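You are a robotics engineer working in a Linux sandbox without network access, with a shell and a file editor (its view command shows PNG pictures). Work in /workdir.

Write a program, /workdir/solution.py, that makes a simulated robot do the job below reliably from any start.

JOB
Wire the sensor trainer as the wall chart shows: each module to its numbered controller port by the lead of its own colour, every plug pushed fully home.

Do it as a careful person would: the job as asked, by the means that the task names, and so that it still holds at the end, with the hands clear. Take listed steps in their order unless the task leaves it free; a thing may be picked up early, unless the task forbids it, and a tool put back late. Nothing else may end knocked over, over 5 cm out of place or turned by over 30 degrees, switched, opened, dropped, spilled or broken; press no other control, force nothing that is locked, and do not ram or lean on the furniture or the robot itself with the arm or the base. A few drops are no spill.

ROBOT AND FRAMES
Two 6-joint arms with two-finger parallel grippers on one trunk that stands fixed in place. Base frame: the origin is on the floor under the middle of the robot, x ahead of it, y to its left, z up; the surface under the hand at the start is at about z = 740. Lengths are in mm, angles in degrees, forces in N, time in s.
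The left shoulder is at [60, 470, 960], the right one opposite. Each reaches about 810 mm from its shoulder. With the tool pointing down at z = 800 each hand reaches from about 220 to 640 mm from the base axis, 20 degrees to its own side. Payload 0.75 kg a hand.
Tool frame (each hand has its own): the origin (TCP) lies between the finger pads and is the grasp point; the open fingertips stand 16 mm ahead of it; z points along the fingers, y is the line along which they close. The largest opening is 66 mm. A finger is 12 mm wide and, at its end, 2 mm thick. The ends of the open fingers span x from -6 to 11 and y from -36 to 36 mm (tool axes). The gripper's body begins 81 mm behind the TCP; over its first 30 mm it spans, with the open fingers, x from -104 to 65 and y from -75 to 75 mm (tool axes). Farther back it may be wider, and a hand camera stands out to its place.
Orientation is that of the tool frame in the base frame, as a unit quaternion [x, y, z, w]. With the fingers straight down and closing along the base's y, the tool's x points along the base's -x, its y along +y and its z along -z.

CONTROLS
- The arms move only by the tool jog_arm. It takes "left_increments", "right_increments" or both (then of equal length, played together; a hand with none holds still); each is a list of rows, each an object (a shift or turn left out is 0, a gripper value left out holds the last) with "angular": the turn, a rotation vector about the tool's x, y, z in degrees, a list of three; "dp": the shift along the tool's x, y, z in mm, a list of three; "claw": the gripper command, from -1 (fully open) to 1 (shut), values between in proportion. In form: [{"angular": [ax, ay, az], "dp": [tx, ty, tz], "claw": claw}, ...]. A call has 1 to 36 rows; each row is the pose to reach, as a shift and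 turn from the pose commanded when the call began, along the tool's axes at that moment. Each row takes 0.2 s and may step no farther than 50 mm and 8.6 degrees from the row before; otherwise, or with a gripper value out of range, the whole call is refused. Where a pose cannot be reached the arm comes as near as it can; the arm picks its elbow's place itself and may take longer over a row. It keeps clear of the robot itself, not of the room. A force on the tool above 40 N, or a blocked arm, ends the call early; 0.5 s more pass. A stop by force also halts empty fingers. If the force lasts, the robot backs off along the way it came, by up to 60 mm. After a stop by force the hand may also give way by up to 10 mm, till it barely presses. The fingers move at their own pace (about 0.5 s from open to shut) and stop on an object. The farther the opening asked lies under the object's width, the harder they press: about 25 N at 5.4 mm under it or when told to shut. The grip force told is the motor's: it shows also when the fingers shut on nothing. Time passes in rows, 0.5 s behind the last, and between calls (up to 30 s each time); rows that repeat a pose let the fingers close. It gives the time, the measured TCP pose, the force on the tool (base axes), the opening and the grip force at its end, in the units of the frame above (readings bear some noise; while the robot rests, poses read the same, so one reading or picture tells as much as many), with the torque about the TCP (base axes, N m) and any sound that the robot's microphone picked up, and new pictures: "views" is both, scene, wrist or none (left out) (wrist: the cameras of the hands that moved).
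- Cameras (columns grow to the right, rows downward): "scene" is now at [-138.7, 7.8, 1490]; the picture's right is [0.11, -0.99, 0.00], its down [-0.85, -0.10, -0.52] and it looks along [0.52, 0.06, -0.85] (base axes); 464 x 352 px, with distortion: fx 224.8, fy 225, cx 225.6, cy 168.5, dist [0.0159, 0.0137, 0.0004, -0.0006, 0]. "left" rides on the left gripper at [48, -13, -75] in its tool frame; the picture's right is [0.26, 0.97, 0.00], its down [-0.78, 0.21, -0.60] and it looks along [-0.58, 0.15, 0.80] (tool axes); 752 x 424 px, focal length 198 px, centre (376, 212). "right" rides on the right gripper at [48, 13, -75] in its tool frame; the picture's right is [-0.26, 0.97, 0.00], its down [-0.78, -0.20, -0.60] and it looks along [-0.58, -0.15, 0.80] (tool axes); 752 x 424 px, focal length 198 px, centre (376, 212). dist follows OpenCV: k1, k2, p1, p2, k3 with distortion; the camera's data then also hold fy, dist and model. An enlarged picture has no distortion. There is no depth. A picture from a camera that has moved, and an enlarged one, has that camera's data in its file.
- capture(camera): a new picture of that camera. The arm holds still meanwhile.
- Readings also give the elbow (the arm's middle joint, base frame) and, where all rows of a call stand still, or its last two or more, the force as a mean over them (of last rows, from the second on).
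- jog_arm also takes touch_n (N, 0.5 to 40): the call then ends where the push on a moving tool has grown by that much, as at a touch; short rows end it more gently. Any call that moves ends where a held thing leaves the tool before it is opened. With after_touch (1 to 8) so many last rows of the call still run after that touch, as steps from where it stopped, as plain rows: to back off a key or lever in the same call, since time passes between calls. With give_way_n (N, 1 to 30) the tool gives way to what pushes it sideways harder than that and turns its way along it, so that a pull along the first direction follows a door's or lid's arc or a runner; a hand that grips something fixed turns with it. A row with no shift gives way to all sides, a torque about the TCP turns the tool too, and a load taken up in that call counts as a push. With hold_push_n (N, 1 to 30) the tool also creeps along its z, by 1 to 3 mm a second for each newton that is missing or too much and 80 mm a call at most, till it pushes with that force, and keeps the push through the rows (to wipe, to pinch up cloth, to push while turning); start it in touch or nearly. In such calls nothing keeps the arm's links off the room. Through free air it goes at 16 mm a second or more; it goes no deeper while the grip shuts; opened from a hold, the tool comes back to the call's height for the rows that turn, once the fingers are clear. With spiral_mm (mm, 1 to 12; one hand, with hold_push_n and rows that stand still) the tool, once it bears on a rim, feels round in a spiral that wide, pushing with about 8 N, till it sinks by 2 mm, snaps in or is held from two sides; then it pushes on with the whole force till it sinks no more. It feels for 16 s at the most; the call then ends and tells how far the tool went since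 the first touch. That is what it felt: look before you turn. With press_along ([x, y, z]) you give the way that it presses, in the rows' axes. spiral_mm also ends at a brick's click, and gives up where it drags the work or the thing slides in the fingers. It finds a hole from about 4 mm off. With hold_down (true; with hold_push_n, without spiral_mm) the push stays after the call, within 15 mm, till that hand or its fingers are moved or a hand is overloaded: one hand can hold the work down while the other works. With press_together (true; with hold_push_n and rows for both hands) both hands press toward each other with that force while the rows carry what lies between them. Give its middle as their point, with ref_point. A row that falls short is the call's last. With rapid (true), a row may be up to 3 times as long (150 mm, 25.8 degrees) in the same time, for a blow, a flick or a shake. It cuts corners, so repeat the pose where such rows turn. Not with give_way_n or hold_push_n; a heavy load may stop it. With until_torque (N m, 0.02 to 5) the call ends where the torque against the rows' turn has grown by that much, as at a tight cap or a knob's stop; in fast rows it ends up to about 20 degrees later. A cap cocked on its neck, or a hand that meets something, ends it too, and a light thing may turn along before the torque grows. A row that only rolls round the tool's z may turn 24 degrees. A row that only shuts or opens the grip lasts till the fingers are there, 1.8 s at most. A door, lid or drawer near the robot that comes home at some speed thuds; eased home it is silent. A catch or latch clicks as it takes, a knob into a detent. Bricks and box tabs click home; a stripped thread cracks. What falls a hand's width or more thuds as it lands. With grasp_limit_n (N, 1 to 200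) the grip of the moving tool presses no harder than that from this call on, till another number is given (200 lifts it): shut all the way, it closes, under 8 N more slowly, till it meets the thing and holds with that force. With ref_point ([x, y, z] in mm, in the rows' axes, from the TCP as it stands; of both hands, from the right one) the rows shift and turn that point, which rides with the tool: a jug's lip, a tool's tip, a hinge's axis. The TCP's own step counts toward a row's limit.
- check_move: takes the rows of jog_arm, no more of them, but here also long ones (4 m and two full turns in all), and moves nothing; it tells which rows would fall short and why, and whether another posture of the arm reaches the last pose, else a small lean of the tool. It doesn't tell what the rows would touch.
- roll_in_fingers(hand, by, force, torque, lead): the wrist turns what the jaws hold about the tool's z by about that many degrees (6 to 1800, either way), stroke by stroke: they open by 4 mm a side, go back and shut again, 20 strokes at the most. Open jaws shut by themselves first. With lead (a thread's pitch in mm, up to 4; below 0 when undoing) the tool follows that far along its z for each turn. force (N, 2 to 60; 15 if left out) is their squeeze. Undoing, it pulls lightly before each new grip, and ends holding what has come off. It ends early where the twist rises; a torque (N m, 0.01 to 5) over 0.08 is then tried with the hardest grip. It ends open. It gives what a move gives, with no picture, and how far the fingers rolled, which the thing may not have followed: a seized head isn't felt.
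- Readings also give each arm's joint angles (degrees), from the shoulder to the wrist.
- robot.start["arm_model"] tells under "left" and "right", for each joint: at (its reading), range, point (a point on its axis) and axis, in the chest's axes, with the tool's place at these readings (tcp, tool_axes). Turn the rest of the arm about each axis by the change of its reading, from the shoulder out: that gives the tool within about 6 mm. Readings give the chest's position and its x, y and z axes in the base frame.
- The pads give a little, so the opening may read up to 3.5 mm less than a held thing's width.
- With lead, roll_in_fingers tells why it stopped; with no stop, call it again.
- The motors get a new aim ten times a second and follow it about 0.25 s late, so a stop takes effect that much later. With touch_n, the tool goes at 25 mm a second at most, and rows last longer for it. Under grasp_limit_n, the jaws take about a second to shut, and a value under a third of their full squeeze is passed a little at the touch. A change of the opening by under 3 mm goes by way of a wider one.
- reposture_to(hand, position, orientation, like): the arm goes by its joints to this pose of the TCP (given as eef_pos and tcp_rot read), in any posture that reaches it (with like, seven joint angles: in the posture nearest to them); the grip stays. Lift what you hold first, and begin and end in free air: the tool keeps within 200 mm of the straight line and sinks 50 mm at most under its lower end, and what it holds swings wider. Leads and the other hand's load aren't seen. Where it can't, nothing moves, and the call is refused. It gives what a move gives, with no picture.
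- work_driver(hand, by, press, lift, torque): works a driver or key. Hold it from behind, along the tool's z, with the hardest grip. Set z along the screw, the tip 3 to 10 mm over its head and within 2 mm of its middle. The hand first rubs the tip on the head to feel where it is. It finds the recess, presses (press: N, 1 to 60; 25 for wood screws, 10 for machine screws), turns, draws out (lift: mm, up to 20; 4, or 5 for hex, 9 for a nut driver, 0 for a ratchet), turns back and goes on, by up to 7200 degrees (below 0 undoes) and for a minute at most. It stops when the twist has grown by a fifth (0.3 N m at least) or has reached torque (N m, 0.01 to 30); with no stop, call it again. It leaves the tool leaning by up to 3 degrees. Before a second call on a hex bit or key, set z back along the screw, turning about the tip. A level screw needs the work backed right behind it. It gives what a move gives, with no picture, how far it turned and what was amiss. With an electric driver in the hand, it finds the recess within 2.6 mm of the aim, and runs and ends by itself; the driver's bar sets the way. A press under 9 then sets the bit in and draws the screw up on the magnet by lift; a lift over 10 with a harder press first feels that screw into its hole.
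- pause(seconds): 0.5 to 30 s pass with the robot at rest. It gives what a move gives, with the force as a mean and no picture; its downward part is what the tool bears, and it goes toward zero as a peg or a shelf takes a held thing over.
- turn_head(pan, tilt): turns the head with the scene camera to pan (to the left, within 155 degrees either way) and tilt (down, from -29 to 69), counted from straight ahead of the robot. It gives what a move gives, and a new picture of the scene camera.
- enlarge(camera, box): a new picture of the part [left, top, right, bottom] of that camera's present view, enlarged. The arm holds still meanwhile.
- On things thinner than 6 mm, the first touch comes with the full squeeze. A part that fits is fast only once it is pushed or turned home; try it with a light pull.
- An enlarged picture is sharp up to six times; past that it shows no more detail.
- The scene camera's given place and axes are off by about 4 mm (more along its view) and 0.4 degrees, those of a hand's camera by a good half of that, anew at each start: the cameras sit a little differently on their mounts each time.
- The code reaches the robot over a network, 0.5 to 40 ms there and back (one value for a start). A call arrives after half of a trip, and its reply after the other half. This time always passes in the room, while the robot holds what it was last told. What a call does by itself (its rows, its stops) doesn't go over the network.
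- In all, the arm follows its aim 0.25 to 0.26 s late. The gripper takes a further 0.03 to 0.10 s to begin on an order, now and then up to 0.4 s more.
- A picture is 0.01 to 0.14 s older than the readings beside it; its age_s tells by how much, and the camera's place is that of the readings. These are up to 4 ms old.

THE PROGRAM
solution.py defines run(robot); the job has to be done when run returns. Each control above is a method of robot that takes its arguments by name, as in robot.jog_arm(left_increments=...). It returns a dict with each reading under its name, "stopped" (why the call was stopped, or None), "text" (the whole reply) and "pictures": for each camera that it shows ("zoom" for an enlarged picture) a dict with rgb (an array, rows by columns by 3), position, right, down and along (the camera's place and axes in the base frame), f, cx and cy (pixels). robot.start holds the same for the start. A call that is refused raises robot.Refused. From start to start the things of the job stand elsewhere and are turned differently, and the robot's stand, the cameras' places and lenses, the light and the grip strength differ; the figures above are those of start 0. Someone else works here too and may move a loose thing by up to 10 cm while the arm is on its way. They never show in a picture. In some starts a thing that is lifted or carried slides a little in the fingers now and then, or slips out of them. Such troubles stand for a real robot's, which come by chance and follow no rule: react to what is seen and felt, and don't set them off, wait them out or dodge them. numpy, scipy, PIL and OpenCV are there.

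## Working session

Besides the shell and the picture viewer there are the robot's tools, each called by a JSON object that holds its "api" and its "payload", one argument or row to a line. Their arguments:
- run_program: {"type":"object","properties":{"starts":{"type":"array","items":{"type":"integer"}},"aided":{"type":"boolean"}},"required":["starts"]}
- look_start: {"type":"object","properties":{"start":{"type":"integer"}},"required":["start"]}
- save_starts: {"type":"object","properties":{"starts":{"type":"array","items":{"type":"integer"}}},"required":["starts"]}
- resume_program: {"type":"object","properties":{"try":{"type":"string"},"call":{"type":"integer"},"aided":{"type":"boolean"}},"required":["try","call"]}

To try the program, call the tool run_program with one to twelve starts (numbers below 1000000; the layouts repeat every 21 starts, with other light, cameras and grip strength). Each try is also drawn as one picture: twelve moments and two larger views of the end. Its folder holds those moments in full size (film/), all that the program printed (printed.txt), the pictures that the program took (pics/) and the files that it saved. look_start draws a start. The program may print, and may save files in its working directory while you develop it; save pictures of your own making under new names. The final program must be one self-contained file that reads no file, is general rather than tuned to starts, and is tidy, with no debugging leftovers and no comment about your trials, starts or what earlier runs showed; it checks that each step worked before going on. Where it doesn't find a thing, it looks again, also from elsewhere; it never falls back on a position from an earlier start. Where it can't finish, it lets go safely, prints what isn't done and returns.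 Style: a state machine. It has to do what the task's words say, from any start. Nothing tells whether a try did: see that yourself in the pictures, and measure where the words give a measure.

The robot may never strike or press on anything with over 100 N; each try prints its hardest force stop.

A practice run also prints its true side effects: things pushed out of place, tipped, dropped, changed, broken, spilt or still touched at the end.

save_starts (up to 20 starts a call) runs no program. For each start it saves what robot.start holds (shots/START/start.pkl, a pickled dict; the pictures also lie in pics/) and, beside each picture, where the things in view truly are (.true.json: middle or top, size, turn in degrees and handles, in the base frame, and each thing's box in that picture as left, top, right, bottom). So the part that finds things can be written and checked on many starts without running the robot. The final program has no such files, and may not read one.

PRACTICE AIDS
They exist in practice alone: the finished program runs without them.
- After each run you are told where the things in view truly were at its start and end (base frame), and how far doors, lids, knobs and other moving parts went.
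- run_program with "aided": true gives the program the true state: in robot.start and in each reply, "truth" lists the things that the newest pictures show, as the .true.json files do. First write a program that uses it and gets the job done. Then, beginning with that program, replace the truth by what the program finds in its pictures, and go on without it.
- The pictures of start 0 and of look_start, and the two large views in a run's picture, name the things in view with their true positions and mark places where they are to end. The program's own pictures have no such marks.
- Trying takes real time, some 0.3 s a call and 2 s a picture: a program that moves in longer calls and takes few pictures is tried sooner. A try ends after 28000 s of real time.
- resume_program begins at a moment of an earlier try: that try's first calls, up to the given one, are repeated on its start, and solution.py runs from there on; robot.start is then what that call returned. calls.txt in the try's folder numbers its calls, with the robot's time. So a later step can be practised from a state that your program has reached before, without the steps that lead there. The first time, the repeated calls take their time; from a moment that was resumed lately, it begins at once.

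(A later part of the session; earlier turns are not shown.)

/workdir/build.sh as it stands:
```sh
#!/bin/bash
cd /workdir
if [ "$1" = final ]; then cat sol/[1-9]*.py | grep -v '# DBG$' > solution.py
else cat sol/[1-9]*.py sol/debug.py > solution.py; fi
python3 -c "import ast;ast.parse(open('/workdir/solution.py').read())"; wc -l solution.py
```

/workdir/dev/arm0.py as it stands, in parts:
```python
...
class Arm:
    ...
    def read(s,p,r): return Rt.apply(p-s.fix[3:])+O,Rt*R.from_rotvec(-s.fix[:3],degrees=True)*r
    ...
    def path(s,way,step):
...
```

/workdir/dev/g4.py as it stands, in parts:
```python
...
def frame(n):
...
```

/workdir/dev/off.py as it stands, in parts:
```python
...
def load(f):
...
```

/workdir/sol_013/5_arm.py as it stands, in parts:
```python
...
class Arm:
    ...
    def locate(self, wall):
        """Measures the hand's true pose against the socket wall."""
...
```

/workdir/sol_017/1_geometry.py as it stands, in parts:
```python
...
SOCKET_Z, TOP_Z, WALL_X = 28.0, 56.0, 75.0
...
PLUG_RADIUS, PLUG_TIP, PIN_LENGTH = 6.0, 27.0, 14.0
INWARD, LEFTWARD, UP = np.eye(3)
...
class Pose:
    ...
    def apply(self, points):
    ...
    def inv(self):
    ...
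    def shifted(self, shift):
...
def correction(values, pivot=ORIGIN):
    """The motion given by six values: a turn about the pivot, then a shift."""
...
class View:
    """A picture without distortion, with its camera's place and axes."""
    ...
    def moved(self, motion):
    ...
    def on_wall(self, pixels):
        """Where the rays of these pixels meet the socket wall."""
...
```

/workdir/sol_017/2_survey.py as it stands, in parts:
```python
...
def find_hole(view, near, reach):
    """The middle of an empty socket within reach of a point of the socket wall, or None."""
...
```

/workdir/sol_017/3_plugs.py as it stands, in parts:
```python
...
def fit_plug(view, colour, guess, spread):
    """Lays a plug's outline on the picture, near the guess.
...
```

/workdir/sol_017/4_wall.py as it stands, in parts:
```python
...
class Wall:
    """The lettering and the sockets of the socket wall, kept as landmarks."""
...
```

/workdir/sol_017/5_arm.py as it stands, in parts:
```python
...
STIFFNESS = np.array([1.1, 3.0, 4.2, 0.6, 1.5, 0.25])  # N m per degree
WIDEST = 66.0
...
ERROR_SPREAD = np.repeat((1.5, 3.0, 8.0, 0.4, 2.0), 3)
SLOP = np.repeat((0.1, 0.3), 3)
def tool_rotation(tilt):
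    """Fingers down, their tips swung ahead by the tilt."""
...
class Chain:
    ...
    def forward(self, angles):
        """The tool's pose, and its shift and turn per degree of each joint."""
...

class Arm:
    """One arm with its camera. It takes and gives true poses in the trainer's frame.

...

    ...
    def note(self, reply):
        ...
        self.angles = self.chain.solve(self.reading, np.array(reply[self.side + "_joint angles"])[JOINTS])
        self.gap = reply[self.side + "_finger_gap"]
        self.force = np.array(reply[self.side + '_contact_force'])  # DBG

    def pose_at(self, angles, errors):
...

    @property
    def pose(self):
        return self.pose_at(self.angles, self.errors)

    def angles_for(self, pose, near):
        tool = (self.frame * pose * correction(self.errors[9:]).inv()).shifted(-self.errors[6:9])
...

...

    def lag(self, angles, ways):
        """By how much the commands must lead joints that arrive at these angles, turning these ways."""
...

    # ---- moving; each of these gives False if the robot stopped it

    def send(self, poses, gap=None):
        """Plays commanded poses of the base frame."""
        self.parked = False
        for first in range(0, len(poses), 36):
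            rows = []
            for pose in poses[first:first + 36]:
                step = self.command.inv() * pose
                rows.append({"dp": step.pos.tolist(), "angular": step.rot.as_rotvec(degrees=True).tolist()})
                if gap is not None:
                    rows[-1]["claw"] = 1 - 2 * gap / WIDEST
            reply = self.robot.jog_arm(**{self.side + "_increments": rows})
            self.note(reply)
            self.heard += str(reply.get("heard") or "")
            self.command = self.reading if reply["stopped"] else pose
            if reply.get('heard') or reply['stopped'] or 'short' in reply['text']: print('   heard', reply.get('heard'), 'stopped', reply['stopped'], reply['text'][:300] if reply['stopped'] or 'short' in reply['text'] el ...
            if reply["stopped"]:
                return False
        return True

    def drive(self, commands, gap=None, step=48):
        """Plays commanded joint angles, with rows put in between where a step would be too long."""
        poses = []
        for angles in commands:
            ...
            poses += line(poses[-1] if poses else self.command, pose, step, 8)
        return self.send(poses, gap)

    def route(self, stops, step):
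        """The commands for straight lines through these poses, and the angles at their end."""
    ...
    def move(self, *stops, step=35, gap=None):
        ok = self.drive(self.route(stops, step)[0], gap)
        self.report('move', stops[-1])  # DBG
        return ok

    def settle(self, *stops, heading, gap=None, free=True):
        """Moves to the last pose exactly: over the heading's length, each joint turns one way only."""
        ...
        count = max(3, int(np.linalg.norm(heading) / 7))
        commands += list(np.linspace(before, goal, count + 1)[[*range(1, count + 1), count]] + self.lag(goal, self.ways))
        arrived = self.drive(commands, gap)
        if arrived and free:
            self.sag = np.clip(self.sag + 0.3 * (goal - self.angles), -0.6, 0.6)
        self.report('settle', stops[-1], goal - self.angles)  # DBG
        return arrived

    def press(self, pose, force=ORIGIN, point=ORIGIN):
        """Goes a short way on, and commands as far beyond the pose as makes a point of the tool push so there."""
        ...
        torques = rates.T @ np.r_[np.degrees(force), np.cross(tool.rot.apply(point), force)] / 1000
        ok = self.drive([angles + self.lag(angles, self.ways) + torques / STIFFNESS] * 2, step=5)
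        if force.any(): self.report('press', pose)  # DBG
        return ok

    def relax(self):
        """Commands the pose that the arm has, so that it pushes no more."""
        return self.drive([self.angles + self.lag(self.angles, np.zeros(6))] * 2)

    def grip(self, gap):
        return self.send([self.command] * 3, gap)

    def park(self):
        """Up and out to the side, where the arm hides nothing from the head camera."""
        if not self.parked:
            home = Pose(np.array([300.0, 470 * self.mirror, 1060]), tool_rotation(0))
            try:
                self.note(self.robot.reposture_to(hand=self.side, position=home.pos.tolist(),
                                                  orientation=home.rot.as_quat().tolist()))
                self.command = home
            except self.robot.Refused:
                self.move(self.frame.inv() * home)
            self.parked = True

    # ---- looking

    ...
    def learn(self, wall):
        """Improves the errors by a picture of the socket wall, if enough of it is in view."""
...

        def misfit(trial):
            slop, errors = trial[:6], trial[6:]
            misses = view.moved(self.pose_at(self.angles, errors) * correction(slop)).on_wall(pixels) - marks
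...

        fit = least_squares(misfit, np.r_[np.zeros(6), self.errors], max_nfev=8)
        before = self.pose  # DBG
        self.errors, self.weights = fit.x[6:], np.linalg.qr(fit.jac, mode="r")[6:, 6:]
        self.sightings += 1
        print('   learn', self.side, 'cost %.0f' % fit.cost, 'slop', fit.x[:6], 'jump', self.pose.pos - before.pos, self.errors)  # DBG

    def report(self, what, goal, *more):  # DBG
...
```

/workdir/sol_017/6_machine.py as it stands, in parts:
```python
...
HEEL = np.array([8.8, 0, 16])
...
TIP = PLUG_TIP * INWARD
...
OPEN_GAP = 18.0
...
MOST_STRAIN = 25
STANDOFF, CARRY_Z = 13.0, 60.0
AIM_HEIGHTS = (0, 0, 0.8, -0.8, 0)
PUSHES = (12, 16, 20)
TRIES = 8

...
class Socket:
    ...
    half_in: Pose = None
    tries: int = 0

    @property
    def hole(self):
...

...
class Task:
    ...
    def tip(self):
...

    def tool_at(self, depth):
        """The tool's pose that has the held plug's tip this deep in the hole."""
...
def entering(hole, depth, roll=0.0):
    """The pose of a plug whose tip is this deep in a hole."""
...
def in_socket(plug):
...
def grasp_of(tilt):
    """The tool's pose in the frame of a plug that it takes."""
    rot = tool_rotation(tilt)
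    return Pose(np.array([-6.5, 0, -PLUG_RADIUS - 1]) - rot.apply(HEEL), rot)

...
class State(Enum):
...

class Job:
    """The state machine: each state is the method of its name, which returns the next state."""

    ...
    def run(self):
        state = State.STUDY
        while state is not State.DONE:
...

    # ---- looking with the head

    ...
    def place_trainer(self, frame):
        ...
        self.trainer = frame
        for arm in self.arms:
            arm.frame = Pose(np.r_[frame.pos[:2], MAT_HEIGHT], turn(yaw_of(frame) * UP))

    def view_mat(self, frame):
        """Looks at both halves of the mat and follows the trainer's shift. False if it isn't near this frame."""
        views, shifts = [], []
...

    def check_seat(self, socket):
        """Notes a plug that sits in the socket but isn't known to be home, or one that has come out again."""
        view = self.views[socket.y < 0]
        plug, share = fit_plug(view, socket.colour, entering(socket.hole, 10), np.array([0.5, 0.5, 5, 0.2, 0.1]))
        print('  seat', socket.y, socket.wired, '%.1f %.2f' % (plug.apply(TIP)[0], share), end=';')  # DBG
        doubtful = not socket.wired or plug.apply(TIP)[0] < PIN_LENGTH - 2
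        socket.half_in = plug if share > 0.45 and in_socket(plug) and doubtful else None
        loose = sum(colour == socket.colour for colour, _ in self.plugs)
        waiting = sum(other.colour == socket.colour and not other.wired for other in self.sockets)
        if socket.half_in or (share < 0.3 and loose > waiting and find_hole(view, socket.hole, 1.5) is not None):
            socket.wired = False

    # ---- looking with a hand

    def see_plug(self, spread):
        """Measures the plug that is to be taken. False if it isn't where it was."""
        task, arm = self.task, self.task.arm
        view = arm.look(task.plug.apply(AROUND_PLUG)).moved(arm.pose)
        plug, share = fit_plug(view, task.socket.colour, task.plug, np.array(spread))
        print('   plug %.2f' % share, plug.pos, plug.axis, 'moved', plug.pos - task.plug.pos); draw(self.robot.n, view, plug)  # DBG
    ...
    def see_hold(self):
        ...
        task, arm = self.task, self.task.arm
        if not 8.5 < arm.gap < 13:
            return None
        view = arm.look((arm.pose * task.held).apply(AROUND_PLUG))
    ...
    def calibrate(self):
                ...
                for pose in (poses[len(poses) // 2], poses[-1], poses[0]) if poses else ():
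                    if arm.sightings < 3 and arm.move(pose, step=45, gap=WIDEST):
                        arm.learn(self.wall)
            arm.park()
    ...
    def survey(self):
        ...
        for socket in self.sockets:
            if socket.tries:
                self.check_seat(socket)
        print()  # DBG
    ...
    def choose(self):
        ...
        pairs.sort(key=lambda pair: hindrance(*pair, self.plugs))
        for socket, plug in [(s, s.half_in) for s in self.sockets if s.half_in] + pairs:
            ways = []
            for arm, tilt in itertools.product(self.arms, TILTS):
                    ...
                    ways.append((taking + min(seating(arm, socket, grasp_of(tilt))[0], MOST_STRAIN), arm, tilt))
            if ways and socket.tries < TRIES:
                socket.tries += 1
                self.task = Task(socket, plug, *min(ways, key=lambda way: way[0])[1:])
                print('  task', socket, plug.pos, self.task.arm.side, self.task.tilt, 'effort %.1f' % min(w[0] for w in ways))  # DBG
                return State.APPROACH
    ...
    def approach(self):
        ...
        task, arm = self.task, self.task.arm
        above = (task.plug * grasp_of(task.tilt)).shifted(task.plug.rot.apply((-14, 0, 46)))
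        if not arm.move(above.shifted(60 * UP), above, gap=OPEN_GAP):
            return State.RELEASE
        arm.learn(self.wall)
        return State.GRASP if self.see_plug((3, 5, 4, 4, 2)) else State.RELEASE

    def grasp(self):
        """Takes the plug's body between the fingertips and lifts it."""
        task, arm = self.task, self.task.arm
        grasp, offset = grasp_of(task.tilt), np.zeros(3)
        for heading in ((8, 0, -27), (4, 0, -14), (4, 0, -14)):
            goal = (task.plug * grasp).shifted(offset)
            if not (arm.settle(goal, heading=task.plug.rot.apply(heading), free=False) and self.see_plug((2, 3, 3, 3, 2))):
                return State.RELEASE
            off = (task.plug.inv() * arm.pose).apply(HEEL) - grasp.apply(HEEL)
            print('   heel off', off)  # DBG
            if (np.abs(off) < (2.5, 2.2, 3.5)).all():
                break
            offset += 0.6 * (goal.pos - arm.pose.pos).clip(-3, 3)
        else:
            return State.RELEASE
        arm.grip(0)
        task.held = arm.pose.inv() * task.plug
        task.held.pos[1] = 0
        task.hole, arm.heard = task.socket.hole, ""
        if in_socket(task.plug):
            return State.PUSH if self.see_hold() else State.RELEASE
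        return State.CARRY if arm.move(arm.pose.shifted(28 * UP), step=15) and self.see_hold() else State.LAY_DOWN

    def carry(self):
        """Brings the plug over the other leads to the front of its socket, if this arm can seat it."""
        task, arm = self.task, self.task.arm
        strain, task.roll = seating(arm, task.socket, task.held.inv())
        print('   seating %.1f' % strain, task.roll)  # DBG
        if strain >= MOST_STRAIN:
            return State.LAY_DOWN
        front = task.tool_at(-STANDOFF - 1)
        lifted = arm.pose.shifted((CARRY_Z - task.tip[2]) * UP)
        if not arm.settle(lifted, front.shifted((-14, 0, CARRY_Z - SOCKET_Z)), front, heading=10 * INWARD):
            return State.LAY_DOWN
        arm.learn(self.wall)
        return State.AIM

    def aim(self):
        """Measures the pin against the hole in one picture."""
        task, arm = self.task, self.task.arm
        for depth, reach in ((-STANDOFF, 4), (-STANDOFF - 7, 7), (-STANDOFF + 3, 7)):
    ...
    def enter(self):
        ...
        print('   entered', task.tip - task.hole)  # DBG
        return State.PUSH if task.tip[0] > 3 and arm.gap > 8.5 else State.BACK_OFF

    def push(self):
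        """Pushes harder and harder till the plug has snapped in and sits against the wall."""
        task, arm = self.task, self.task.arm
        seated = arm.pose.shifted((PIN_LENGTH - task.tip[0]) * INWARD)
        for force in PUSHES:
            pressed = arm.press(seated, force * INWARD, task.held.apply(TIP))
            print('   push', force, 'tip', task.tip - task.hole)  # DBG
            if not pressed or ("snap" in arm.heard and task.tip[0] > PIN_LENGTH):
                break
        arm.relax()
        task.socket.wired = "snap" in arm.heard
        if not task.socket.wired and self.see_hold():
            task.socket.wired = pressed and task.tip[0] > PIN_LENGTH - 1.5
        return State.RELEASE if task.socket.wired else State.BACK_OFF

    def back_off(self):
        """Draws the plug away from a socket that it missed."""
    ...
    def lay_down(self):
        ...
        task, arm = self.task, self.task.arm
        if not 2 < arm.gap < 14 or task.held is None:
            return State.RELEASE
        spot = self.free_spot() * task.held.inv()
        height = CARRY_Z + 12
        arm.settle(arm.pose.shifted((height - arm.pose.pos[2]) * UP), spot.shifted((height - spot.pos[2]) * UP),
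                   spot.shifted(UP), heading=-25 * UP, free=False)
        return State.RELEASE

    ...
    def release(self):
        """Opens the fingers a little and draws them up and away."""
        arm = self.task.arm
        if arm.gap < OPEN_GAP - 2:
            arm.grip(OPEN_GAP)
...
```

```bash
cd /workdir; python3 - <<'E'
import re
def sub(s,a,b,n=1):
    assert s.count(a)>=1,a
    assert n!=1 or s.count(a)==1,(a,s.count(a))
    return s.replace(a,b)
p='sol/5_arm.py'; s=open(p).read()
s=sub(s,'''class Arm:
    """One arm''','''class Stopped(Exception):
    """The robot ended a move early: at too great a force, or because the plug left the fingers."""


class Arm:
    """One arm''')
s=sub(s,'''        self.gap = reply[self.side + "_finger_gap"]
''','''        self.gap, self.squeeze = reply[self.side + "_finger_gap"], reply[self.side + "_finger_force"]
''')
s=sub(s,'''    def angles_for(self, pose, near):''','''    @property
    def holding(self):
        return self.gap > 2 and self.squeeze > 5

    def angles_for(self, pose, near):''')
a=s.index('    # ---- moving; each'); b=s.index('    def drive(')
s=s[:a]+'''    # ---- moving

    def finish(self, reply, command):
        """Takes in the reply to a move that was to end at this command."""
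        self.note(reply)
        self.command, self.parked = command, False
        self.heard += str(reply.get("heard") or "")
        if reply.get('heard') or reply['stopped'] or 'short' in reply['text']: print('   heard', reply.get('heard'), 'stopped', reply['stopped'], self.gap, self.squeeze, reply['text'][:300] if not reply['stopped'] and 'short' in reply['text'] else '')  # DBG
        if reply["stopped"]:
            self.command = self.chain.forward(self.angles + self.lag(self.angles, 0))[0]
            raise Stopped(reply["stopped"])

    def send(self, poses, gap=None):
        """Plays commanded poses of the base frame."""
        for first in range(0, len(poses), 36):
            rows = []
            for pose in poses[first:first + 36]:
                step = self.command.inv() * pose
                rows.append({"dp": step.pos.tolist(), "angular": step.rot.as_rotvec(degrees=True).tolist()})
                if gap is not None:
                    rows[-1]["claw"] = 1 - 2 * gap / WIDEST
            self.finish(self.robot.jog_arm(**{self.side + "_increments": rows}), pose)

'''+s[b:]
s=sub(s,'        return self.send(poses, gap)\n','        self.send(poses, gap)\n')
s=sub(s,'''        ok = self.drive(self.route(stops, step)[0], gap)
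        self.report('move', stops[-1])  # DBG
        return ok
''','''        self.drive(self.route(stops, step)[0], gap)
        self.report('move', stops[-1])  # DBG
''')
s=sub(s,'def settle(self, *stops, heading, gap=None, free=True):','def settle(self, *stops, heading, free=True):')
s=sub(s,'''        commands += list(np.linspace(before, goal, count + 1)[[*range(1, count + 1), count]] + self.lag(goal, self.ways))
        arrived = self.drive(commands, gap)
        if arrived and free:
''','''        final = np.linspace(before, goal, count + 1)[1:] + self.lag(goal, self.ways)
        self.drive([*commands, *final, final[-1]])
        if free:
''')
s=sub(s,'''  # DBG
        return arrived
''','''  # DBG
''')
s=sub(s,'''        ok = self.drive([angles + self.lag(angles, self.ways) + torques / STIFFNESS] * 2, step=5)
        if force.any(): self.report('press', pose)  # DBG
        return ok
''','''        self.drive([angles + self.lag(angles, self.ways) + torques / STIFFNESS] * 2, step=5)
        if force.any(): self.report('press', pose)  # DBG
''')
a=s.index('    def relax('); b=s.index('    # ---- looking')
s=s[:a]+'''    def relax(self):
        """Commands the pose that the arm has, so that it pushes no more."""
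        self.drive([self.angles + self.lag(self.angles, 0)] * 2)

    def grip(self, gap):
        self.relax()
        self.send([self.command] * 3, gap)

    def park(self):
        """Up and out to the side, where the arm hides nothing from the head camera."""
        if not self.parked:
            home = Pose(np.array([300.0, 470 * self.mirror, 1060]), tool_rotation(0))
            try:
                self.finish(self.robot.reposture_to(hand=self.side, position=home.pos.tolist(),
                                                    orientation=home.rot.as_quat().tolist()), home)
            except self.robot.Refused:
                self.move(self.frame.inv() * home)
            self.parked = True

'''+s[b:]
a=s.index('        def misfit(trial):\n            slop'); b=s.index('        before = self.pose  # DBG')
s=s[:a]+'''        def misfit(trial, weights):
            slop, errors = trial[:6], trial[6:]
            misses = view.moved(self.pose_at(self.angles, errors) * correction(slop)).on_wall(pixels) - marks
            return np.r_[misses[:, 1:].ravel() / 0.2, slop / SLOP, weights @ (errors - self.errors)]

        # Where the picture doesn't agree with the errors learnt elsewhere, these are let drift.
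        covariance = np.linalg.inv(self.weights.T @ self.weights)
        for drift in (0, 0.07, 0.2):
            weights = np.linalg.inv(np.linalg.cholesky(covariance + np.diag(drift * ERROR_SPREAD) ** 2))
            fit = least_squares(misfit, np.r_[np.zeros(6), self.errors], args=(weights,), max_nfev=8)
            if fit.cost < 15 + len(marks) / 2:
                break
'''+s[b:]
s=sub(s,"'cost %.0f' % fit.cost,","'cost %.0f' % fit.cost, len(marks), drift,")
open(p,'w').write(s)

p='sol/6_machine.py'; s=open(p).read()
s=sub(s,'PUSHES = (12, 16, 20)\nTRIES = 8','PUSHES = (12, 15, 18)\nMOST_TRIES, MOST_PUSHES, MOST_MISHAPS = 8, 3, 30')
s=sub(s,'    tries: int = 0\n','    tries: int = 0\n    pushes: int = 0\n')
s=sub(s,'''    def tool_at(self, depth):''','''    @property
    def snapped(self):
        return self.socket.wired or "snap" in self.arm.heard

    def tool_at(self, depth):''')
s=sub(s,'''    """The tool's pose in the frame of a plug that it takes."""
    rot = tool_rotation(tilt)
    return Pose(np.array([-6.5, 0, -PLUG_RADIUS - 1]) - rot.apply(HEEL), rot)''','''    """The tool's pose in the frame of a plug that it takes, with the fingers touching the mat."""
    rot = tool_rotation(tilt)
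    return Pose(np.array([-6.5, 0, 1.5 - PLUG_RADIUS]) - rot.apply(HEEL), rot)''')
s=sub(s,'''class Job:
''','''# Where to go on when the robot stops or refuses a step of a state; the other states begin again.
RECOVERY = {State.APPROACH: State.RELEASE, State.GRASP: State.RELEASE, State.CARRY: State.LAY_DOWN,
            State.AIM: State.LAY_DOWN, State.ENTER: State.LAY_DOWN, State.PUSH: State.RELEASE,
            State.BACK_OFF: State.LAY_DOWN, State.LAY_DOWN: State.RELEASE, State.REPORT: State.DONE}


class Job:
''')
a=s.index('        state = State.STUDY'); b=s.index('    # ---- looking with the head')
s=s[:a]+'''        state, mishaps = State.STUDY, 0
        while state is not State.DONE:
            print(self.robot.n, state.name, self.robot.clock, *((self.task.socket.colour, self.task.socket.name) if self.task else ()))  # DBG
            try:
                state = getattr(self, state.name.lower())()
            except (Stopped, self.robot.Refused) as mishap:
                print(f"{state.name} was broken off: {mishap}")
                mishaps += 1
                state = RECOVERY.get(state, state if mishaps < MOST_MISHAPS else State.REPORT)

'''+s[b:]
a=s.index('    def check_seat('); b=s.index('    # ---- looking with a hand')
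s=s[:a]+'''    def check_seat(self, socket):
        """Measures how deep the socket's plug sits; notes if it needs another push, or has come out again."""
        view = self.views[socket.y < 0]
        plug, share = fit_plug(view, socket.colour, entering(socket.hole, 10), np.array([0.5, 0.5, 5, 0.2, 0.1]))
        print('  seat', socket.y, socket.wired, '%.1f %.2f' % (plug.apply(TIP)[0], share), end=';')  # DBG
        loose = sum(colour == socket.colour for colour, _ in self.plugs)
        waiting = sum(other.colour == socket.colour and not other.wired for other in self.sockets)
        socket.half_in = None
        if share > 0.45 and in_socket(plug):
            short, pushed_enough = PIN_LENGTH - plug.apply(TIP)[0], socket.pushes >= MOST_PUSHES
            socket.wired = short < 2 if socket.wired else short < 0.9 and pushed_enough
            if not socket.wired or (short > 0.9 and not pushed_enough):
                socket.half_in = plug
        elif share < 0.3 and loose > waiting and find_hole(view, socket.hole, 1.5) is not None:
            socket.wired = False

'''+s[b:]
s=sub(s,'        if not 8.5 < arm.gap < 13:\n','        if not (arm.holding and 8.5 < arm.gap < 13):\n')
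s=sub(s,'''                    if arm.sightings < 3 and arm.move(pose, step=45, gap=WIDEST):
                        arm.learn(self.wall)''','''                    if arm.sightings < 3:
                        arm.move(pose, step=45, gap=WIDEST)
                        arm.learn(self.wall)''')
s=sub(s,'''        for socket, plug in [(s, s.half_in) for s in self.sockets if s.half_in] + pairs:
''','''        unfinished = [(s, s.half_in) for s in self.sockets if s.half_in and not s.wired]
        slack = [(s, s.half_in) for s in self.sockets if s.half_in and s.wired]
        for socket, plug in unfinished + pairs + slack:
''')
s=sub(s,'socket.tries < TRIES','socket.tries < MOST_TRIES')
s=sub(s,'''                print('  task', socket, plug.pos,''','''                self.task.arm.heard = ""
                print('  task', str(socket).split(', half_in')[0] + ', tries=%d)' % socket.tries, plug.pos,''')
s=sub(s,'''(-14, 0, 46)))
        if not arm.move(above.shifted(60 * UP), above, gap=OPEN_GAP):
            return State.RELEASE
''','''(-14, 0, 44)))
        arm.move(above.shifted(60 * UP), above, gap=OPEN_GAP)
''')
a=s.index('    def grasp(self)'); b=s.index('    def aim(self)')
s=s[:a]+'''    def grasp(self):
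        """Sets the fingertips down on both sides of the plug's body and shuts them."""
        task, arm = self.task, self.task.arm
        grasp, offset = grasp_of(task.tilt), -3 * UP
        for heading in ((8, 0, -27), (4, 0, -14), (4, 0, -14)):
            goal = (task.plug * grasp).shifted(offset)
            arm.settle(goal, heading=task.plug.rot.apply(heading), free=False)
            if not self.see_plug((2, 3, 3, 3, 2)):
                return State.RELEASE
            off = (task.plug.inv() * arm.pose).apply(HEEL) - grasp.apply(HEEL)
            print('   heel off', off)  # DBG
            deep_enough = -6 < off[2] < 1
            if abs(off[0]) < 2.5 and abs(off[1]) < 2.2 and deep_enough:
                break
            offset = offset + 0.6 * (goal.pos - arm.pose.pos).clip(-3, 3) * (1, 1, not deep_enough)
        else:
            return State.RELEASE
        arm.grip(0)
        task.held = arm.pose.inv() * task.plug
        task.held.pos[1] = 0
        task.hole = task.socket.hole
        if in_socket(task.plug):
            return State.PUSH if self.see_hold() else State.RELEASE
        return State.CARRY

    def carry(self):
        """Lifts the plug and brings it over the other leads to the front of its socket, if this arm can seat it."""
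        task, arm = self.task, self.task.arm
        arm.move(arm.pose.shifted(28 * UP), step=15)
        if not self.see_hold():
            return State.LAY_DOWN
        strain, task.roll = seating(arm, task.socket, task.held.inv())
        print('   seating %.1f' % strain, task.roll)  # DBG
        if strain >= MOST_STRAIN:
            return State.LAY_DOWN
        front = task.tool_at(-STANDOFF - 1)
        lifted = arm.pose.shifted((CARRY_Z - task.tip[2]) * UP)
        arm.settle(lifted, front.shifted((-14, 0, CARRY_Z - SOCKET_Z)), front, heading=10 * INWARD)
        arm.learn(self.wall)
        return State.AIM

'''+s[b:]
s=sub(s,'task.tip[0] > 3 and arm.gap > 8.5 else','task.tip[0] > 2 and arm.holding else')
a=s.index('    def push(self)'); b=s.index('    def back_off(self)')
s=s[:a]+'''    def push(self):
        """Pushes harder and harder till the plug has snapped in against the wall, or something gives way."""
        task, arm = self.task, self.task.arm
        task.socket.pushes += 1
        seated = arm.pose.shifted((PIN_LENGTH - task.tip[0]) * INWARD)
        for force in PUSHES:
            arm.press(seated, force * INWARD, task.held.apply(TIP))
            print('   push', force, 'tip', task.tip - task.hole)  # DBG
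            if task.tip[0] > PIN_LENGTH + (-1 if task.snapped else 1.5):
                break
        if task.snapped:
            return State.RELEASE
        arm.relax()
        return State.BACK_OFF if self.see_hold() and task.tip[0] < 5 else State.RELEASE

'''+s[b:]
s=sub(s,'''        if not 2 < arm.gap < 14 or task.held is None:
            return State.RELEASE
        spot = self.free_spot() * task.held.inv()
        height = CARRY_Z + 12
        arm.settle(arm.pose.shifted((height - arm.pose.pos[2]) * UP), spot.shifted((height - spot.pos[2]) * UP),
                   spot.shifted(UP), heading=-25 * UP, free=False)
''','''        if arm.holding and not task.snapped:
            clear = arm.pose.shifted(-max(task.tip[0] + STANDOFF, 0) * INWARD)
            spot = self.free_spot() * task.held.inv()
            high = [pose.shifted((CARRY_Z + 12 - pose.pos[2]) * UP) for pose in (clear, spot)]
            arm.settle(clear, *high, spot.shifted(UP), heading=-25 * UP, free=False)
''')
s=sub(s,'''        arm = self.task.arm
        if arm.gap < OPEN_GAP - 2:''','''        task, arm = self.task, self.task.arm
        task.socket.wired = task.snapped
        if arm.gap < OPEN_GAP - 2:''')
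s=sub(s,'''        for arm in self.arms:
            arm.park()
        return State.DONE''','''        for arm in self.arms:
            if arm.holding:
                arm.grip(OPEN_GAP)
            arm.park()
        return State.DONE''')
s=sub(s,'''            if socket.tries:
                self.check_seat''','''            if RESUMED and not socket.tries: socket.tries = 1; socket.wired = True; socket.pushes = 1  # DBG
            if socket.tries:
                self.check_seat''')
open(p,'w').write(s)
s=open('sol/debug.py').read()
if 'RESUMED' not in s: open('sol/debug.py','w').write(s+'RESUMED = False\n')
E
./build.sh; cat > dev/g10.py <<'E'
exec(open('/workdir/dev/off.py').read())
SO=[('red',320),('red',54),('yellow',245),('yellow',18),('blue',170),('blue',-18),('green',-170),('green',90),('white',-245),('white',-90),('orange',-320),('orange',-54)]
import io,contextlib
for d in sys.argv[1:]:
    vs,tp,tq=pickle.load(open(d+'/wall.pkl','rb'))
    TR=Pose(tp,Rotation.from_quat(tq)); wall=Wall([View(*v) for v in vs])
    V=[]
    for f,s in zip((d+'/pics/025_zoom',d+'/pics/026_zoom'),(1,-1)):
        v=load(f).moved(TR.inv()); pv=np.array([0,180.*s,0])
        with contextlib.redirect_stdout(io.StringIO()): V.append(v.moved(correction(wall.locate(v,pv,np.array([.2,.2,2,6,6,.5]))[0],pv)))
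    out=[]
    for c,y in SO:
        p,sh=fit_plug(V[y<0],c,entering(np.array([0,y,28.]),10),np.array([0.5, 0.5, 5, 0.2, 0.1])); out.append('%5.1f/%.2f'%(p.apply(TIP)[0],sh))
    print(d[-7:],' '.join(out))
E
python3 dev/g10.py runs/017_*
```

```text
1234 solution.pyTraceback (most recent call last):
  File "/workdir/dev/g10.py", line 9, in <module>
    v=load(f).moved(TR.inv()); pv=np.array([0,180.*s,0])
      ~~~~^^^
  File "<string>", line 5, in load
FileNotFoundError: [Errno 2] No such file or directory: 'runs/017_start106/pics/025_zoom.json'
```

```bash
cd /workdir; ls runs/017_start106/pics | head -40 | tr '\n' ' '; python3 - <<'E'
s=open('dev/g10.py').read()
s=s.replace("(d+'/pics/025_zoom',d+'/pics/026_zoom')","[f[:-5] for f in sorted(glob.glob(d+'/pics/0*_zoom.json'))][5:7]")
open('dev/g10.py','w').write(s)
E
python3 dev/g10.py runs/017_*; tail -3 runs/017_start124/calls.txt runs/017_start115/calls.txt
```

```text
000_left.json 000_left.png 000_right.json 000_right.png 000_scene.json 000_scene.png 002_left.json 002_left.png 004_right.json 004_right.png 005_scene.json 005_scene.png 006_zoom.json 006_zoom.png 007_zoom.json 007_zoom.png 008_zoom.json 008_zoom.png 009_zoom.json 009_zoom.png 010_zoom.json 010_zoom.png 012_left.json 012_left.png 015_left.json 015_left.png 017_left.json 017_left.png 021_right.json 021_right.png 023_right.json 023_right.png 025_right.json 025_right.png 028_zoom.json 028_zoom.png 029_zoom.json 029_zoom.png 031_left.json 031_left.png tart106  12.3/0.02  11.4/0.02  12.9/0.03  11.6/0.09   7.7/0.03  10.0/0.00  13.8/0.08  10.0/0.00   7.5/0.17   7.6/0.18  12.0/0.05  11.0/0.07
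tart107  10.0/0.00   9.9/0.02  10.0/0.00  17.8/0.06  10.0/0.00  10.0/0.00  10.0/0.00  10.0/0.00   6.9/0.11   6.9/0.11  10.0/0.00  10.0/0.00
tart108  10.0/0.00  10.0/0.00  10.0/0.00  11.1/0.06  10.0/0.00  10.0/0.00  10.0/0.00  10.0/0.00   7.1/0.15   7.2/0.14  11.6/0.01  11.4/0.03
tart109  10.0/0.00  15.5/0.11  26.9/0.06  12.3/0.08  10.0/0.00  10.0/0.00  10.0/0.00  10.0/0.00   7.9/0.17   7.7/0.14  26.5/0.09  15.9/0.17
tart110  10.0/0.00  10.0/0.00  10.0/0.00  10.0/0.00  10.0/0.00  10.0/0.00  10.0/0.00  10.0/0.00   7.4/0.09   7.4/0.07  10.0/0.00  10.0/0.00
tart111  10.0/0.00  16.5/0.10  10.0/0.00  10.0/0.00  10.0/0.00  10.0/0.00  10.0/0.00  11.4/0.02   7.0/0.13   7.3/0.11  10.0/0.00  10.0/0.00
tart112  12.4/0.02  10.0/0.00  10.9/0.04  11.6/0.06  10.0/0.00  10.0/0.02  10.0/0.03  10.0/0.00   7.4/0.15   7.1/0.10  11.1/0.06   8.5/0.01
tart114  11.9/0.04   9.9/0.03  11.9/0.04  11.7/0.04   7.2/0.07  21.5/0.06  10.0/0.00  10.0/0.00   8.0/0.10   7.6/0.08  12.0/0.11  10.3/0.05
tart115  10.0/0.00  10.0/0.00  10.0/0.00  10.0/0.00  10.0/0.00  10.0/0.00  10.0/0.00  10.0/0.00   7.5/0.07   7.4/0.07  10.0/0.00  15.7/0.11
tart118  10.0/0.00  10.0/0.00  10.0/0.00  17.2/0.06  10.0/0.00  10.0/0.00  10.0/0.00  10.0/0.00   7.1/0.14   7.1/0.10  10.0/0.00  16.5/0.17
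tart121  11.9/0.06  10.0/0.00  12.3/0.06  11.3/0.08   8.0/0.07   8.0/0.04  10.0/0.00  11.6/0.03   7.4/0.11   7.7/0.13  11.1/0.10  11.1/0.07
tart124  12.0/0.06  11.3/0.07  11.6/0.06  11.4/0.03   7.4/0.03   7.2/0.03  10.0/0.00  10.0/0.00   7.5/0.08   7.4/0.08  11.9/0.09  11.3/0.07tail: option used in invalid context -- 3
```

```bash
cd /workdir; ls runs/016_start8 | head; tail -n 30 runs/016_start8/solution.py; head -n 12 runs/016_start8/printed.txt | cut -c1-200; for r in 124 115 121; do tail -n 4 runs/017_start$r/calls.txt; done; nproc; uptime
```

```text
calls.txt
film
film.png
pics
printed.txt
solution.py
import numpy as np
from scipy.spatial.transform import Rotation
def run(robot):
    np.set_printoptions(precision=2,suppress=True)
    r=robot.start
    R=Rotation.from_quat(r['left_tcp_rot']); d=R.inv().apply([1,0.02,0])
    def go(dp,n=2,**k):
        r=robot.jog_arm(left_increments=[dict(dp=list(dp),**k)]*n)
        print(dp,r['left_eef_pos'],r['left_contact_force'],r.get('heard'),r['stopped'])
        return r
    print(r['left_eef_pos'],r['left_contact_force'])
    for k in range(3): go(2.5*d)
    go(-11*d)
    go(0*d,3,claw=0.45)
    go([0,0,-35]); 
    robot.jog_arm(left_increments=[dict(dp=list(R.inv().apply([-20*k,0,35*k]))) for k in(1,2)])
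    robot.reposture_to(hand='left',position=[300,470,1060],orientation=[0,1,0,0])
    import json
    robot.enlarge(camera='scene',box=[117,159,211,230])
[525.9, 236.7, 790.8] [-14.7, 3.6, -1.3]
[-2.3  -0.04  0.98] [526.9, 236.6, 790.8] [-19.0, 4.5, 1.3] None None
[-2.3  -0.04  0.98] [527.2, 236.4, 790.7] [-24.8, 8.0, 6.4] None None
[-2.3  -0.04  0.98] [527.7, 236.3, 790.3] [-29.3, 9.3, 9.7] None None
[10.12  0.16 -4.31] [527.3, 236.4, 789.8] [-2.9, -3.3, 2.1] None None
[-0. -0.  0.] [530.2, 240.0, 790.0] [-0.5, -3.3, -1.6] None None
[0, 0, -35] [520.2, 246.3, 820.0] [6.6, -4.4, -3.1] None None
336 377.4 s jog_arm
337 379.2 s reposture_to
338 379.2 s enlarge
339 379.4 s enlarge
397 452.2 s jog_arm
398 453.9 s reposture_to
399 453.9 s enlarge
400 454.1 s enlarge
401 451.7 s jog_arm
402 453.4 s reposture_to
403 453.4 s enlarge
404 453.6 s enlarge
2
 19:26:04 up  4:01,  0 users,  load average: 0.17, 0.11, 0.20
```

```bash
cd /workdir; cat > dev/resume_tail.py <<'E'

RESUMED = True
_Tap = Tap
class Tap(_Tap):
    def __init__(s, robot):
        _Tap.__init__(s, robot)
        global WALLFILE
        c = robot.start['clock']
        WALLFILE = '/workdir/runs/017_start%d/wall.pkl' % min({124: 379.4, 115: 454.1, 121: 453.6}.items(), key=lambda e: abs(e[1] - c))[0]
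        print(c, WALLFILE, list(robot.start))
        s.start = dict(robot.jog_arm(left_increments=[{'claw': -1}] * 4, right_increments=[{'claw': -1}] * 4, views='wrist'))
        s.start['arm_model'] = robot.start.get('arm_model') or pickle.load(open('/workdir/shots/0/start.pkl', 'rb'))['arm_model']
def _study(self):
    for arm in self.arms:
        arm.park(); arm.mount = fit_mount(arm.look(), arm.mirror)[0]; print('mount', arm.mount)
    vs, tp, tq = pickle.load(open(WALLFILE, 'rb'))
    self.head = View.of(self.robot.turn_head(pan=5, tilt=45)['pictures']['scene'])
    self.place_trainer(Pose(tp, Rotation.from_quat(tq))); self.wall = Wall([View(*v) for v in vs])
    self.sockets = [Socket(c, str(y), y) for c, y in [('red',320),('red',54),('yellow',245),('yellow',18),('blue',170),('blue',-18),('green',-170),('green',90),('white',-245),('white',-90),('orange',-320),('orange',-54)]]
    print(self.view_mat(self.trainer))
    return State.CALIBRATE
Job.study = _study
E
./build.sh; cat dev/resume_tail.py >> solution.py; python3 -c "
import sys; sys.path.insert(0,'.'); import solution"
```

```text
1234 solution.py
```

{"api": "resume_program", "payload": {
  "try": "017_start115",
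  "call": 400
}}

```text
start 115: the program ran to its end; ended at 512 s after 56 calls; force stops 2, the hardest at 40 N; side effects: none; picture: runs/018_start115/film.png
truly, at the start (base frame, mm): red patch lead middle [315.0, 303.0, 754.0]; red plug middle [436.0, 329.0, 758.0], turned -90.0 degrees; red plug middle [436.0, 277.0, 758.0], turned -90.0 degrees; yellow patch lead middle [315.0, 421.0, 754.0]; yellow plug middle [436.0, 447.0, 758.0], turned -90.0 degrees; yellow plug middle [436.0, 395.0, 758.0], turned -90.0 degrees; blue patch lead middle [315.0, 185.0, 754.0]; blue plug middle [436.0, 211.0, 758.0], turned -90.0 degrees; blue plug middle [436.0, 159.0, 758.0], turned -90.0 degrees; green patch lead middle [314.0, 67.0, 754.0]; green plug middle [436.0, 93.0, 758.0], turned -90.0 degrees; green plug middle [436.0, 41.0, 758.0], turned -90.0 degrees; white patch lead middle [314.0, -169.0, 754.0]; white plug middle [436.0, -143.0, 758.0], turned -90.0 degrees; white plug middle [436.0, -195.0, 758.0], turned -90.0 degrees; orange patch lead middle [314.0, -51.0, 754.0]
truly, at the end (base frame, mm): red patch lead middle [398.0, 311.0, 766.0]; red plug middle [498.0, 446.0, 780.0], turned -90.0 degrees; red plug middle [496.0, 180.0, 780.0], turned -91.0 degrees; yellow patch lead middle [390.0, 259.0, 767.0]; yellow plug middle [498.0, 371.0, 780.0], turned -90.0 degrees; yellow plug middle [496.0, 144.0, 780.0], turned -91.0 degrees; blue patch lead middle [385.0, 202.0, 763.0]; blue plug middle [498.0, 296.0, 780.0], turned -90.0 degrees; blue plug middle [496.0, 108.0, 780.0], turned -91.0 degrees; green patch lead middle [395.0, 90.0, 766.0]; green plug middle [497.0, 216.0, 780.0], turned -90.0 degrees; green plug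 middle [495.0, -44.0, 780.0], turned -91.0 degrees; white patch lead middle [379.0, -41.0, 766.0]; white plug middle [496.0, 36.0, 780.0], turned -90.0 degrees; white plug middle [495.0, -119.0, 780.0], turned -90.0 degrees; orange patch lead middle [395.0, -60.0, 768.0]
err [ 2.01 -0.35  1.08] [ 0.12 -0.53 -0.3 ] F [-18.1   0.8   1.1] gap 10.6
   push 12 tip [16.11 -0.77  2.93]
34 RELEASE 489.1 yellow 245
   37 move left [-70.94 243.69 145.56] err [-0.53 -0.1   1.21] [ 0.01  0.06 -0.22] F [ 5.8 -2.7 -2.4] gap 17.6
37 SURVEY 493.3 yellow 245
   locate 15 13 13 [0.07 0.   0.01 0.04 0.06 0.25]
   locate 16 14 14 [ 0.   -0.   -0.05  0.01 -0.08  0.11]
  plugs [] [506.51 129.78 751.99]
  seat 320 True 13.4 0.68;  seat 54 True 13.6 0.78;  seat 245 True 14.3 0.66;  seat 18 True 13.6 0.73;  seat 170 True 12.9 0.64;  seat -18 True 13.6 0.68;  seat -170 True 13.7 0.53;  seat 90 True 13.8 0.66;  seat -245 True 13.9 0.84;  seat -90 True 15.2 0.78;  seat -320 True 14.0 0.74;  seat -54 True 14.0 0.73;
40 CHOOSE 495.1
  task Socket(colour='blue', name='170', y=170, wired=np.True_, tries=2) [-14.05 169.95  27.99] left 22 effort 0.0
40 APPROACH 495.1 blue 170
   41 move left [-28.44 170.22  88.37] err [0.97 0.79 1.88] [-0.06  0.28  0.26] F [1.2 0.2 2.9] gap 17.6
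   locate 10 10 10 [ 0.05  0.02  0.02 -0.01 -0.55 -0.27]
   learn left cost 2 10 0 slop [-0.02  0.01  0.    0.03 -0.32  0.15] jump [-0.13 -0.14 -0.16] [-0.32 -1.24  1.62  3.66 -3.    2.51  1.13  9.68  1.28 -0.23  0.34 -0.05  1.6   0.84 -0.18]
   plug 0.87 [-13.73 170.29  28.12] [1.   0.   0.02] moved [0.32 0.34 0.13]
43 GRASP 499.4 blue 170
   44 settle left [-18.47 170.41  39.85] err [-0.13  0.14  1.19] [-0.08  0.02 -0.07] F [-5.7  1.9  2.6] gap 17.6 [ 0.06  0.21 -0.06 -0.41 -0.05  0.49]
   plug 0.78 [-14.47 169.56  29.72] [1. 0. 0.] moved [-0.74 -0.73  1.6 ]
   heel off [-0.06  0.4  -4.16]
   held 0.61 [-0.95  0.81 11.23] tilt 22.4 yaw -0.3 tip [-25.9    0.66  21.53]
48 PUSH 504.0 blue 170
   49 press left [-17.1  169.13  40.38] err [ 1.18 -0.48  0.79] [ 0.08 -0.48 -0.18] F [-18.3   1.8  -0.3] gap 10.8
   push 12 tip [15.26 -0.28  3.01]
49 RELEASE 505.8 blue 170
   52 move left [-72.51 169.6  141.95] err [-1.06  0.35 -0.51] [ 0.15 -0.12 -0.02] F [ 5.6 -2.6 -2.4] gap 17.6
52 SURVEY 509.8 blue 170
   locate 15 13 13 [ 0.07 -0.    0.01  0.03  0.04  0.25]
   locate 16 14 14 [ 0.   -0.   -0.05 -0.   -0.06  0.1 ]
  plugs [] [506.5  129.79 751.99]
  seat 320 True 13.5 0.69;  seat 54 True 13.6 0.71;  seat 245 True 14.1 0.69;  seat 18 True 13.7 0.74;  seat 170 True 14.2 0.68;  seat -18 True 13.6 0.65;  seat -170 True 13.9 0.71;  seat 90 True 13.7 0.68;  seat -245 True 13.9 0.85;  seat -90 True 15.3 0.75;  seat -320 True 14.0 0.75;  seat -54 True 13.7 0.70;
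55 CHOOSE 511.5
55 REPORT 511.5
```

```bash
cd /workdir; grep -v -e locate runs/018_start115/printed.txt | cut -c1-280 | head -50
```

```text
454.1 /workdir/runs/017_start115/wall.pkl ['stopped', 'text', 'clock', 'left_eef_pos', 'left_tcp_rot', 'left_contact_force', 'left_ft_torque', 'left_finger_gap', 'left_finger_force', 'left_joint angles', 'left_elbow', 'right_eef_pos', 'right_tcp_rot', 'right_contact_force', 'righ
0 STUDY 0
mount [ 0.41 -3.31 -0.51]
mount [ 1.85 -0.22 -4.17]
True
7 CALIBRATE 458.6
   8 move left [-67.01  61.78 114.5 ] err [-2.01  1.78 -0.5 ] [-0.12  0.44 -0.12] F [-4.1  4.5  0.6] gap 65.8
   learn left cost 3 7 0 slop [ 0.01  0.   -0.    0.    0.01 -0.  ] jump [-6.3   4.05  3.09] [-0.77 -0.85  0.56  4.12 -1.89  1.8  -4.54  7.94  0.19  0.14  0.02 -0.03  0.22  0.51 -0.14]
   10 move left [ -64.21 -157.86  112.74] err [ 0.79  2.14 -2.26] [ 0.45  0.45 -0.01] F [-3.5  6.3 -0.9] gap 65.8
   12 move left [-64.84 300.45 115.05] err [0.16 0.45 0.05] [ 0.17 -0.17  0.12] F [ 7.1 -1.  -2.2] gap 65.8
   learn left cost 2 8 0 slop [-0.01 -0.01  0.07 -0.04 -0.06 -0.04] jump [ 0.96 -0.25 -1.39] [ 0.11 -1.07  0.92  2.88 -2.31  3.46 -2.94 11.39 -1.72  0.06 -0.02 -0.06 -0.19  1.01 -0.11]
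   14 move left [-67.25  76.57 138.44] err [-2.25 -3.43 -1.56] [-0.1   0.04 -0.33] F [-4.5  4.3  0.6] gap 65.8
   learn left cost 12 17 0 slop [-0.05  0.04 -0.03  0.09  0.28  0.34] jump [ 0.53  0.51 -0.88] [-0.05 -1.17  1.53  3.18 -2.98  3.1  -0.49 11.41  0.46 -0.1  -0.08 -0.06  0.87  0.4   0.29]
   17 move right [ -68.91 -199.85  113.9 ] err [-3.91  0.15 -1.1 ] [0.15 0.44 0.28] F [-4.6 -7.7 -0.2] gap 65.6
   learn right cost 1 10 0 slop [ 0. -0.  0.  0.  0. -0.] jump [-2.37 -1.71  0.68] [-0.33 -0.16 -0.06  1.24  0.61  2.47 -1.06  0.24  0.32  0.01 -0.01  0.04  0.06  0.01 -0.04]
   19 move right [-68.74 -98.66 113.63] err [-3.74  1.34 -1.37] [-0.13  0.27 -0.02] F [ -6.3 -11.8  -0.5] gap 65.6
   learn right cost 6 11 0 slop [ 0.01  0.   -0.02 -0.02 -0.03  0.08] jump [ 2.03 -0.08 -0.53] [-1.11  0.47 -0.01  1.85 -0.06  1.58 -4.29  3.24  6.87  0.04 -0.03  0.03  0.25  0.14 -0.48]
   21 move right [ -60.34 -299.36  116.04] err [4.66 0.64 1.04] [ 0.1  -0.08 -0.55] F [ 6.5  6.  -1.6] gap 65.6
   learn right cost 12 9 0.07 slop [ 0.09 -0.01  0.02 -0.13  0.32  0.22] jump [ 2.37  3.   -1.61] [-0.92  0.35 -0.48  1.87  0.24  1.55 -2.95  4.34  2.36  0.17 -0.06  0.03 -0.03 -0.53  0.09]
23 SURVEY 478.5
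  plugs [] [506.53 129.76 751.99]
  seat 320 True 13.5 0.66;  seat 54 True 13.6 0.72;  seat 245 True 12.3 0.71;  seat 18 True 13.8 0.73;  seat 170 True 13.0 0.69;  seat -18 True 13.4 0.69;  seat -170 True 14.0 0.62;  seat 90 True 13.7 0.65;  seat -245 True 13.9 0.87;  seat -90 True 15.3 0.81;  seat -320 True 14.1
25 CHOOSE 478.5
  task Socket(colour='yellow', name='245', y=245, wired=np.True_, tries=2) [-14.62 244.9   27.99] left 22 effort 0.0
25 APPROACH 478.5 yellow 245
   26 move left [-31.6  243.89  86.17] err [-1.11 -0.47 -0.17] [0.1  0.14 0.02] F [ 1.9 -0.5  3.2] gap 17.8
   learn left cost 5 6 0 slop [ 0.01 -0.03 -0.01 -0.17  0.2  -0.48] jump [0.68 0.12 1.24] [-0.42 -1.3   1.59  3.81 -2.91  2.27  1.    9.06  1.29 -0.23  0.39 -0.06  1.62  1.05  0.13]
   plug 0.82 [-14.88 244.51  29.6 ] [ 1.    0.01 -0.02] moved [-0.26 -0.39  1.61]
28 GRASP 482.8 yellow 245
   29 settle left [-19.92 244.83  41.11] err [-0.92  0.36  0.81] [ 0.32 -0.06 -0.03] F [-4.8  1.6  2.9] gap 17.8 [-0.14  0.22 -0.21  0.92 -0.13 -0.86]
   plug 0.78 [-14.06 244.31  29.68] [1.   0.01 0.  ] moved [ 0.82 -0.2   0.08]
   heel off [-2.04  0.27 -2.92]
   held 0.63 [-2.26  0.85 13.07] tilt 20.0 yaw -0.5 tip [-27.64   0.61  22.31]
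33 PUSH 487.3 yellow 245
   heard snap stopped None 10.6 32.0 
   34 press left [-17.8  243.52  41.47] err [ 2.01 -0.35  1.08] [ 0.12 -0.53 -0.3 ] F [-18.1   0.8   1.1] gap 10.6
   push 12 tip [16.11 -0.77  2.93]
34 RELEASE 489.1 yellow 245
   37 move left [-70.94 243.69 145.56] err [-0.53 -0.1   1.21] [ 0.01  0.06 -0.22] F [ 5.8 -2.7 -2.4] gap 17.6
37 SURVEY 493.3 yellow 245
  plugs [] [506.51 129.78 751.99]
  seat 320 True 13.4 0.68;  seat 54 True 13.6 0.78;  seat 245 True 14.3 0.66;  seat 18 True 13.6 0.73;  seat 170 True 12.9 0.64;  seat -18 True 13.6 0.68;  seat -170 True 13.7 0.53;  seat 90 True 13.8 0.66;  seat -245 True 13.9 0.84;  seat -90 True 15.2 0.78;  seat -320 True 14.0
40 CHOOSE 495.1
  task Socket(colour='blue', name='170', y=170, wired=np.True_, tries=2) [-14.05 169.95  27.99] left 22 effort 0.0
40 APPROACH 495.1 blue 170
   41 move left [-28.44 170.22  88.37] err [0.97 0.79 1.88] [-0.06  0.28  0.26] F [1.2 0.2 2.9] gap 17.6
   learn left cost 2 10 0 slop [-0.02  0.01  0.    0.03 -0.32  0.15] jump [-0.13 -0.14 -0.16] [-0.32 -1.24  1.62  3.66 -3.    2.51  1.13  9.68  1.28 -0.23  0.34 -0.05  1.6   0.84 -0.18]
   plug 0.87 [-13.73 170.29  28.12] [1.   0.   0.02] moved [0.32 0.34 0.13]
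43 GRASP 499.4 blue 170
   44 settle left [-18.47 170.41  39.85] err [-0.13  0.14  1.19] [-0.08  0.02 -0.07] F [-5.7  1.9  2.6] gap 17.6 [ 0.06  0.21 -0.06 -0.41 -0.05  0.49]
```

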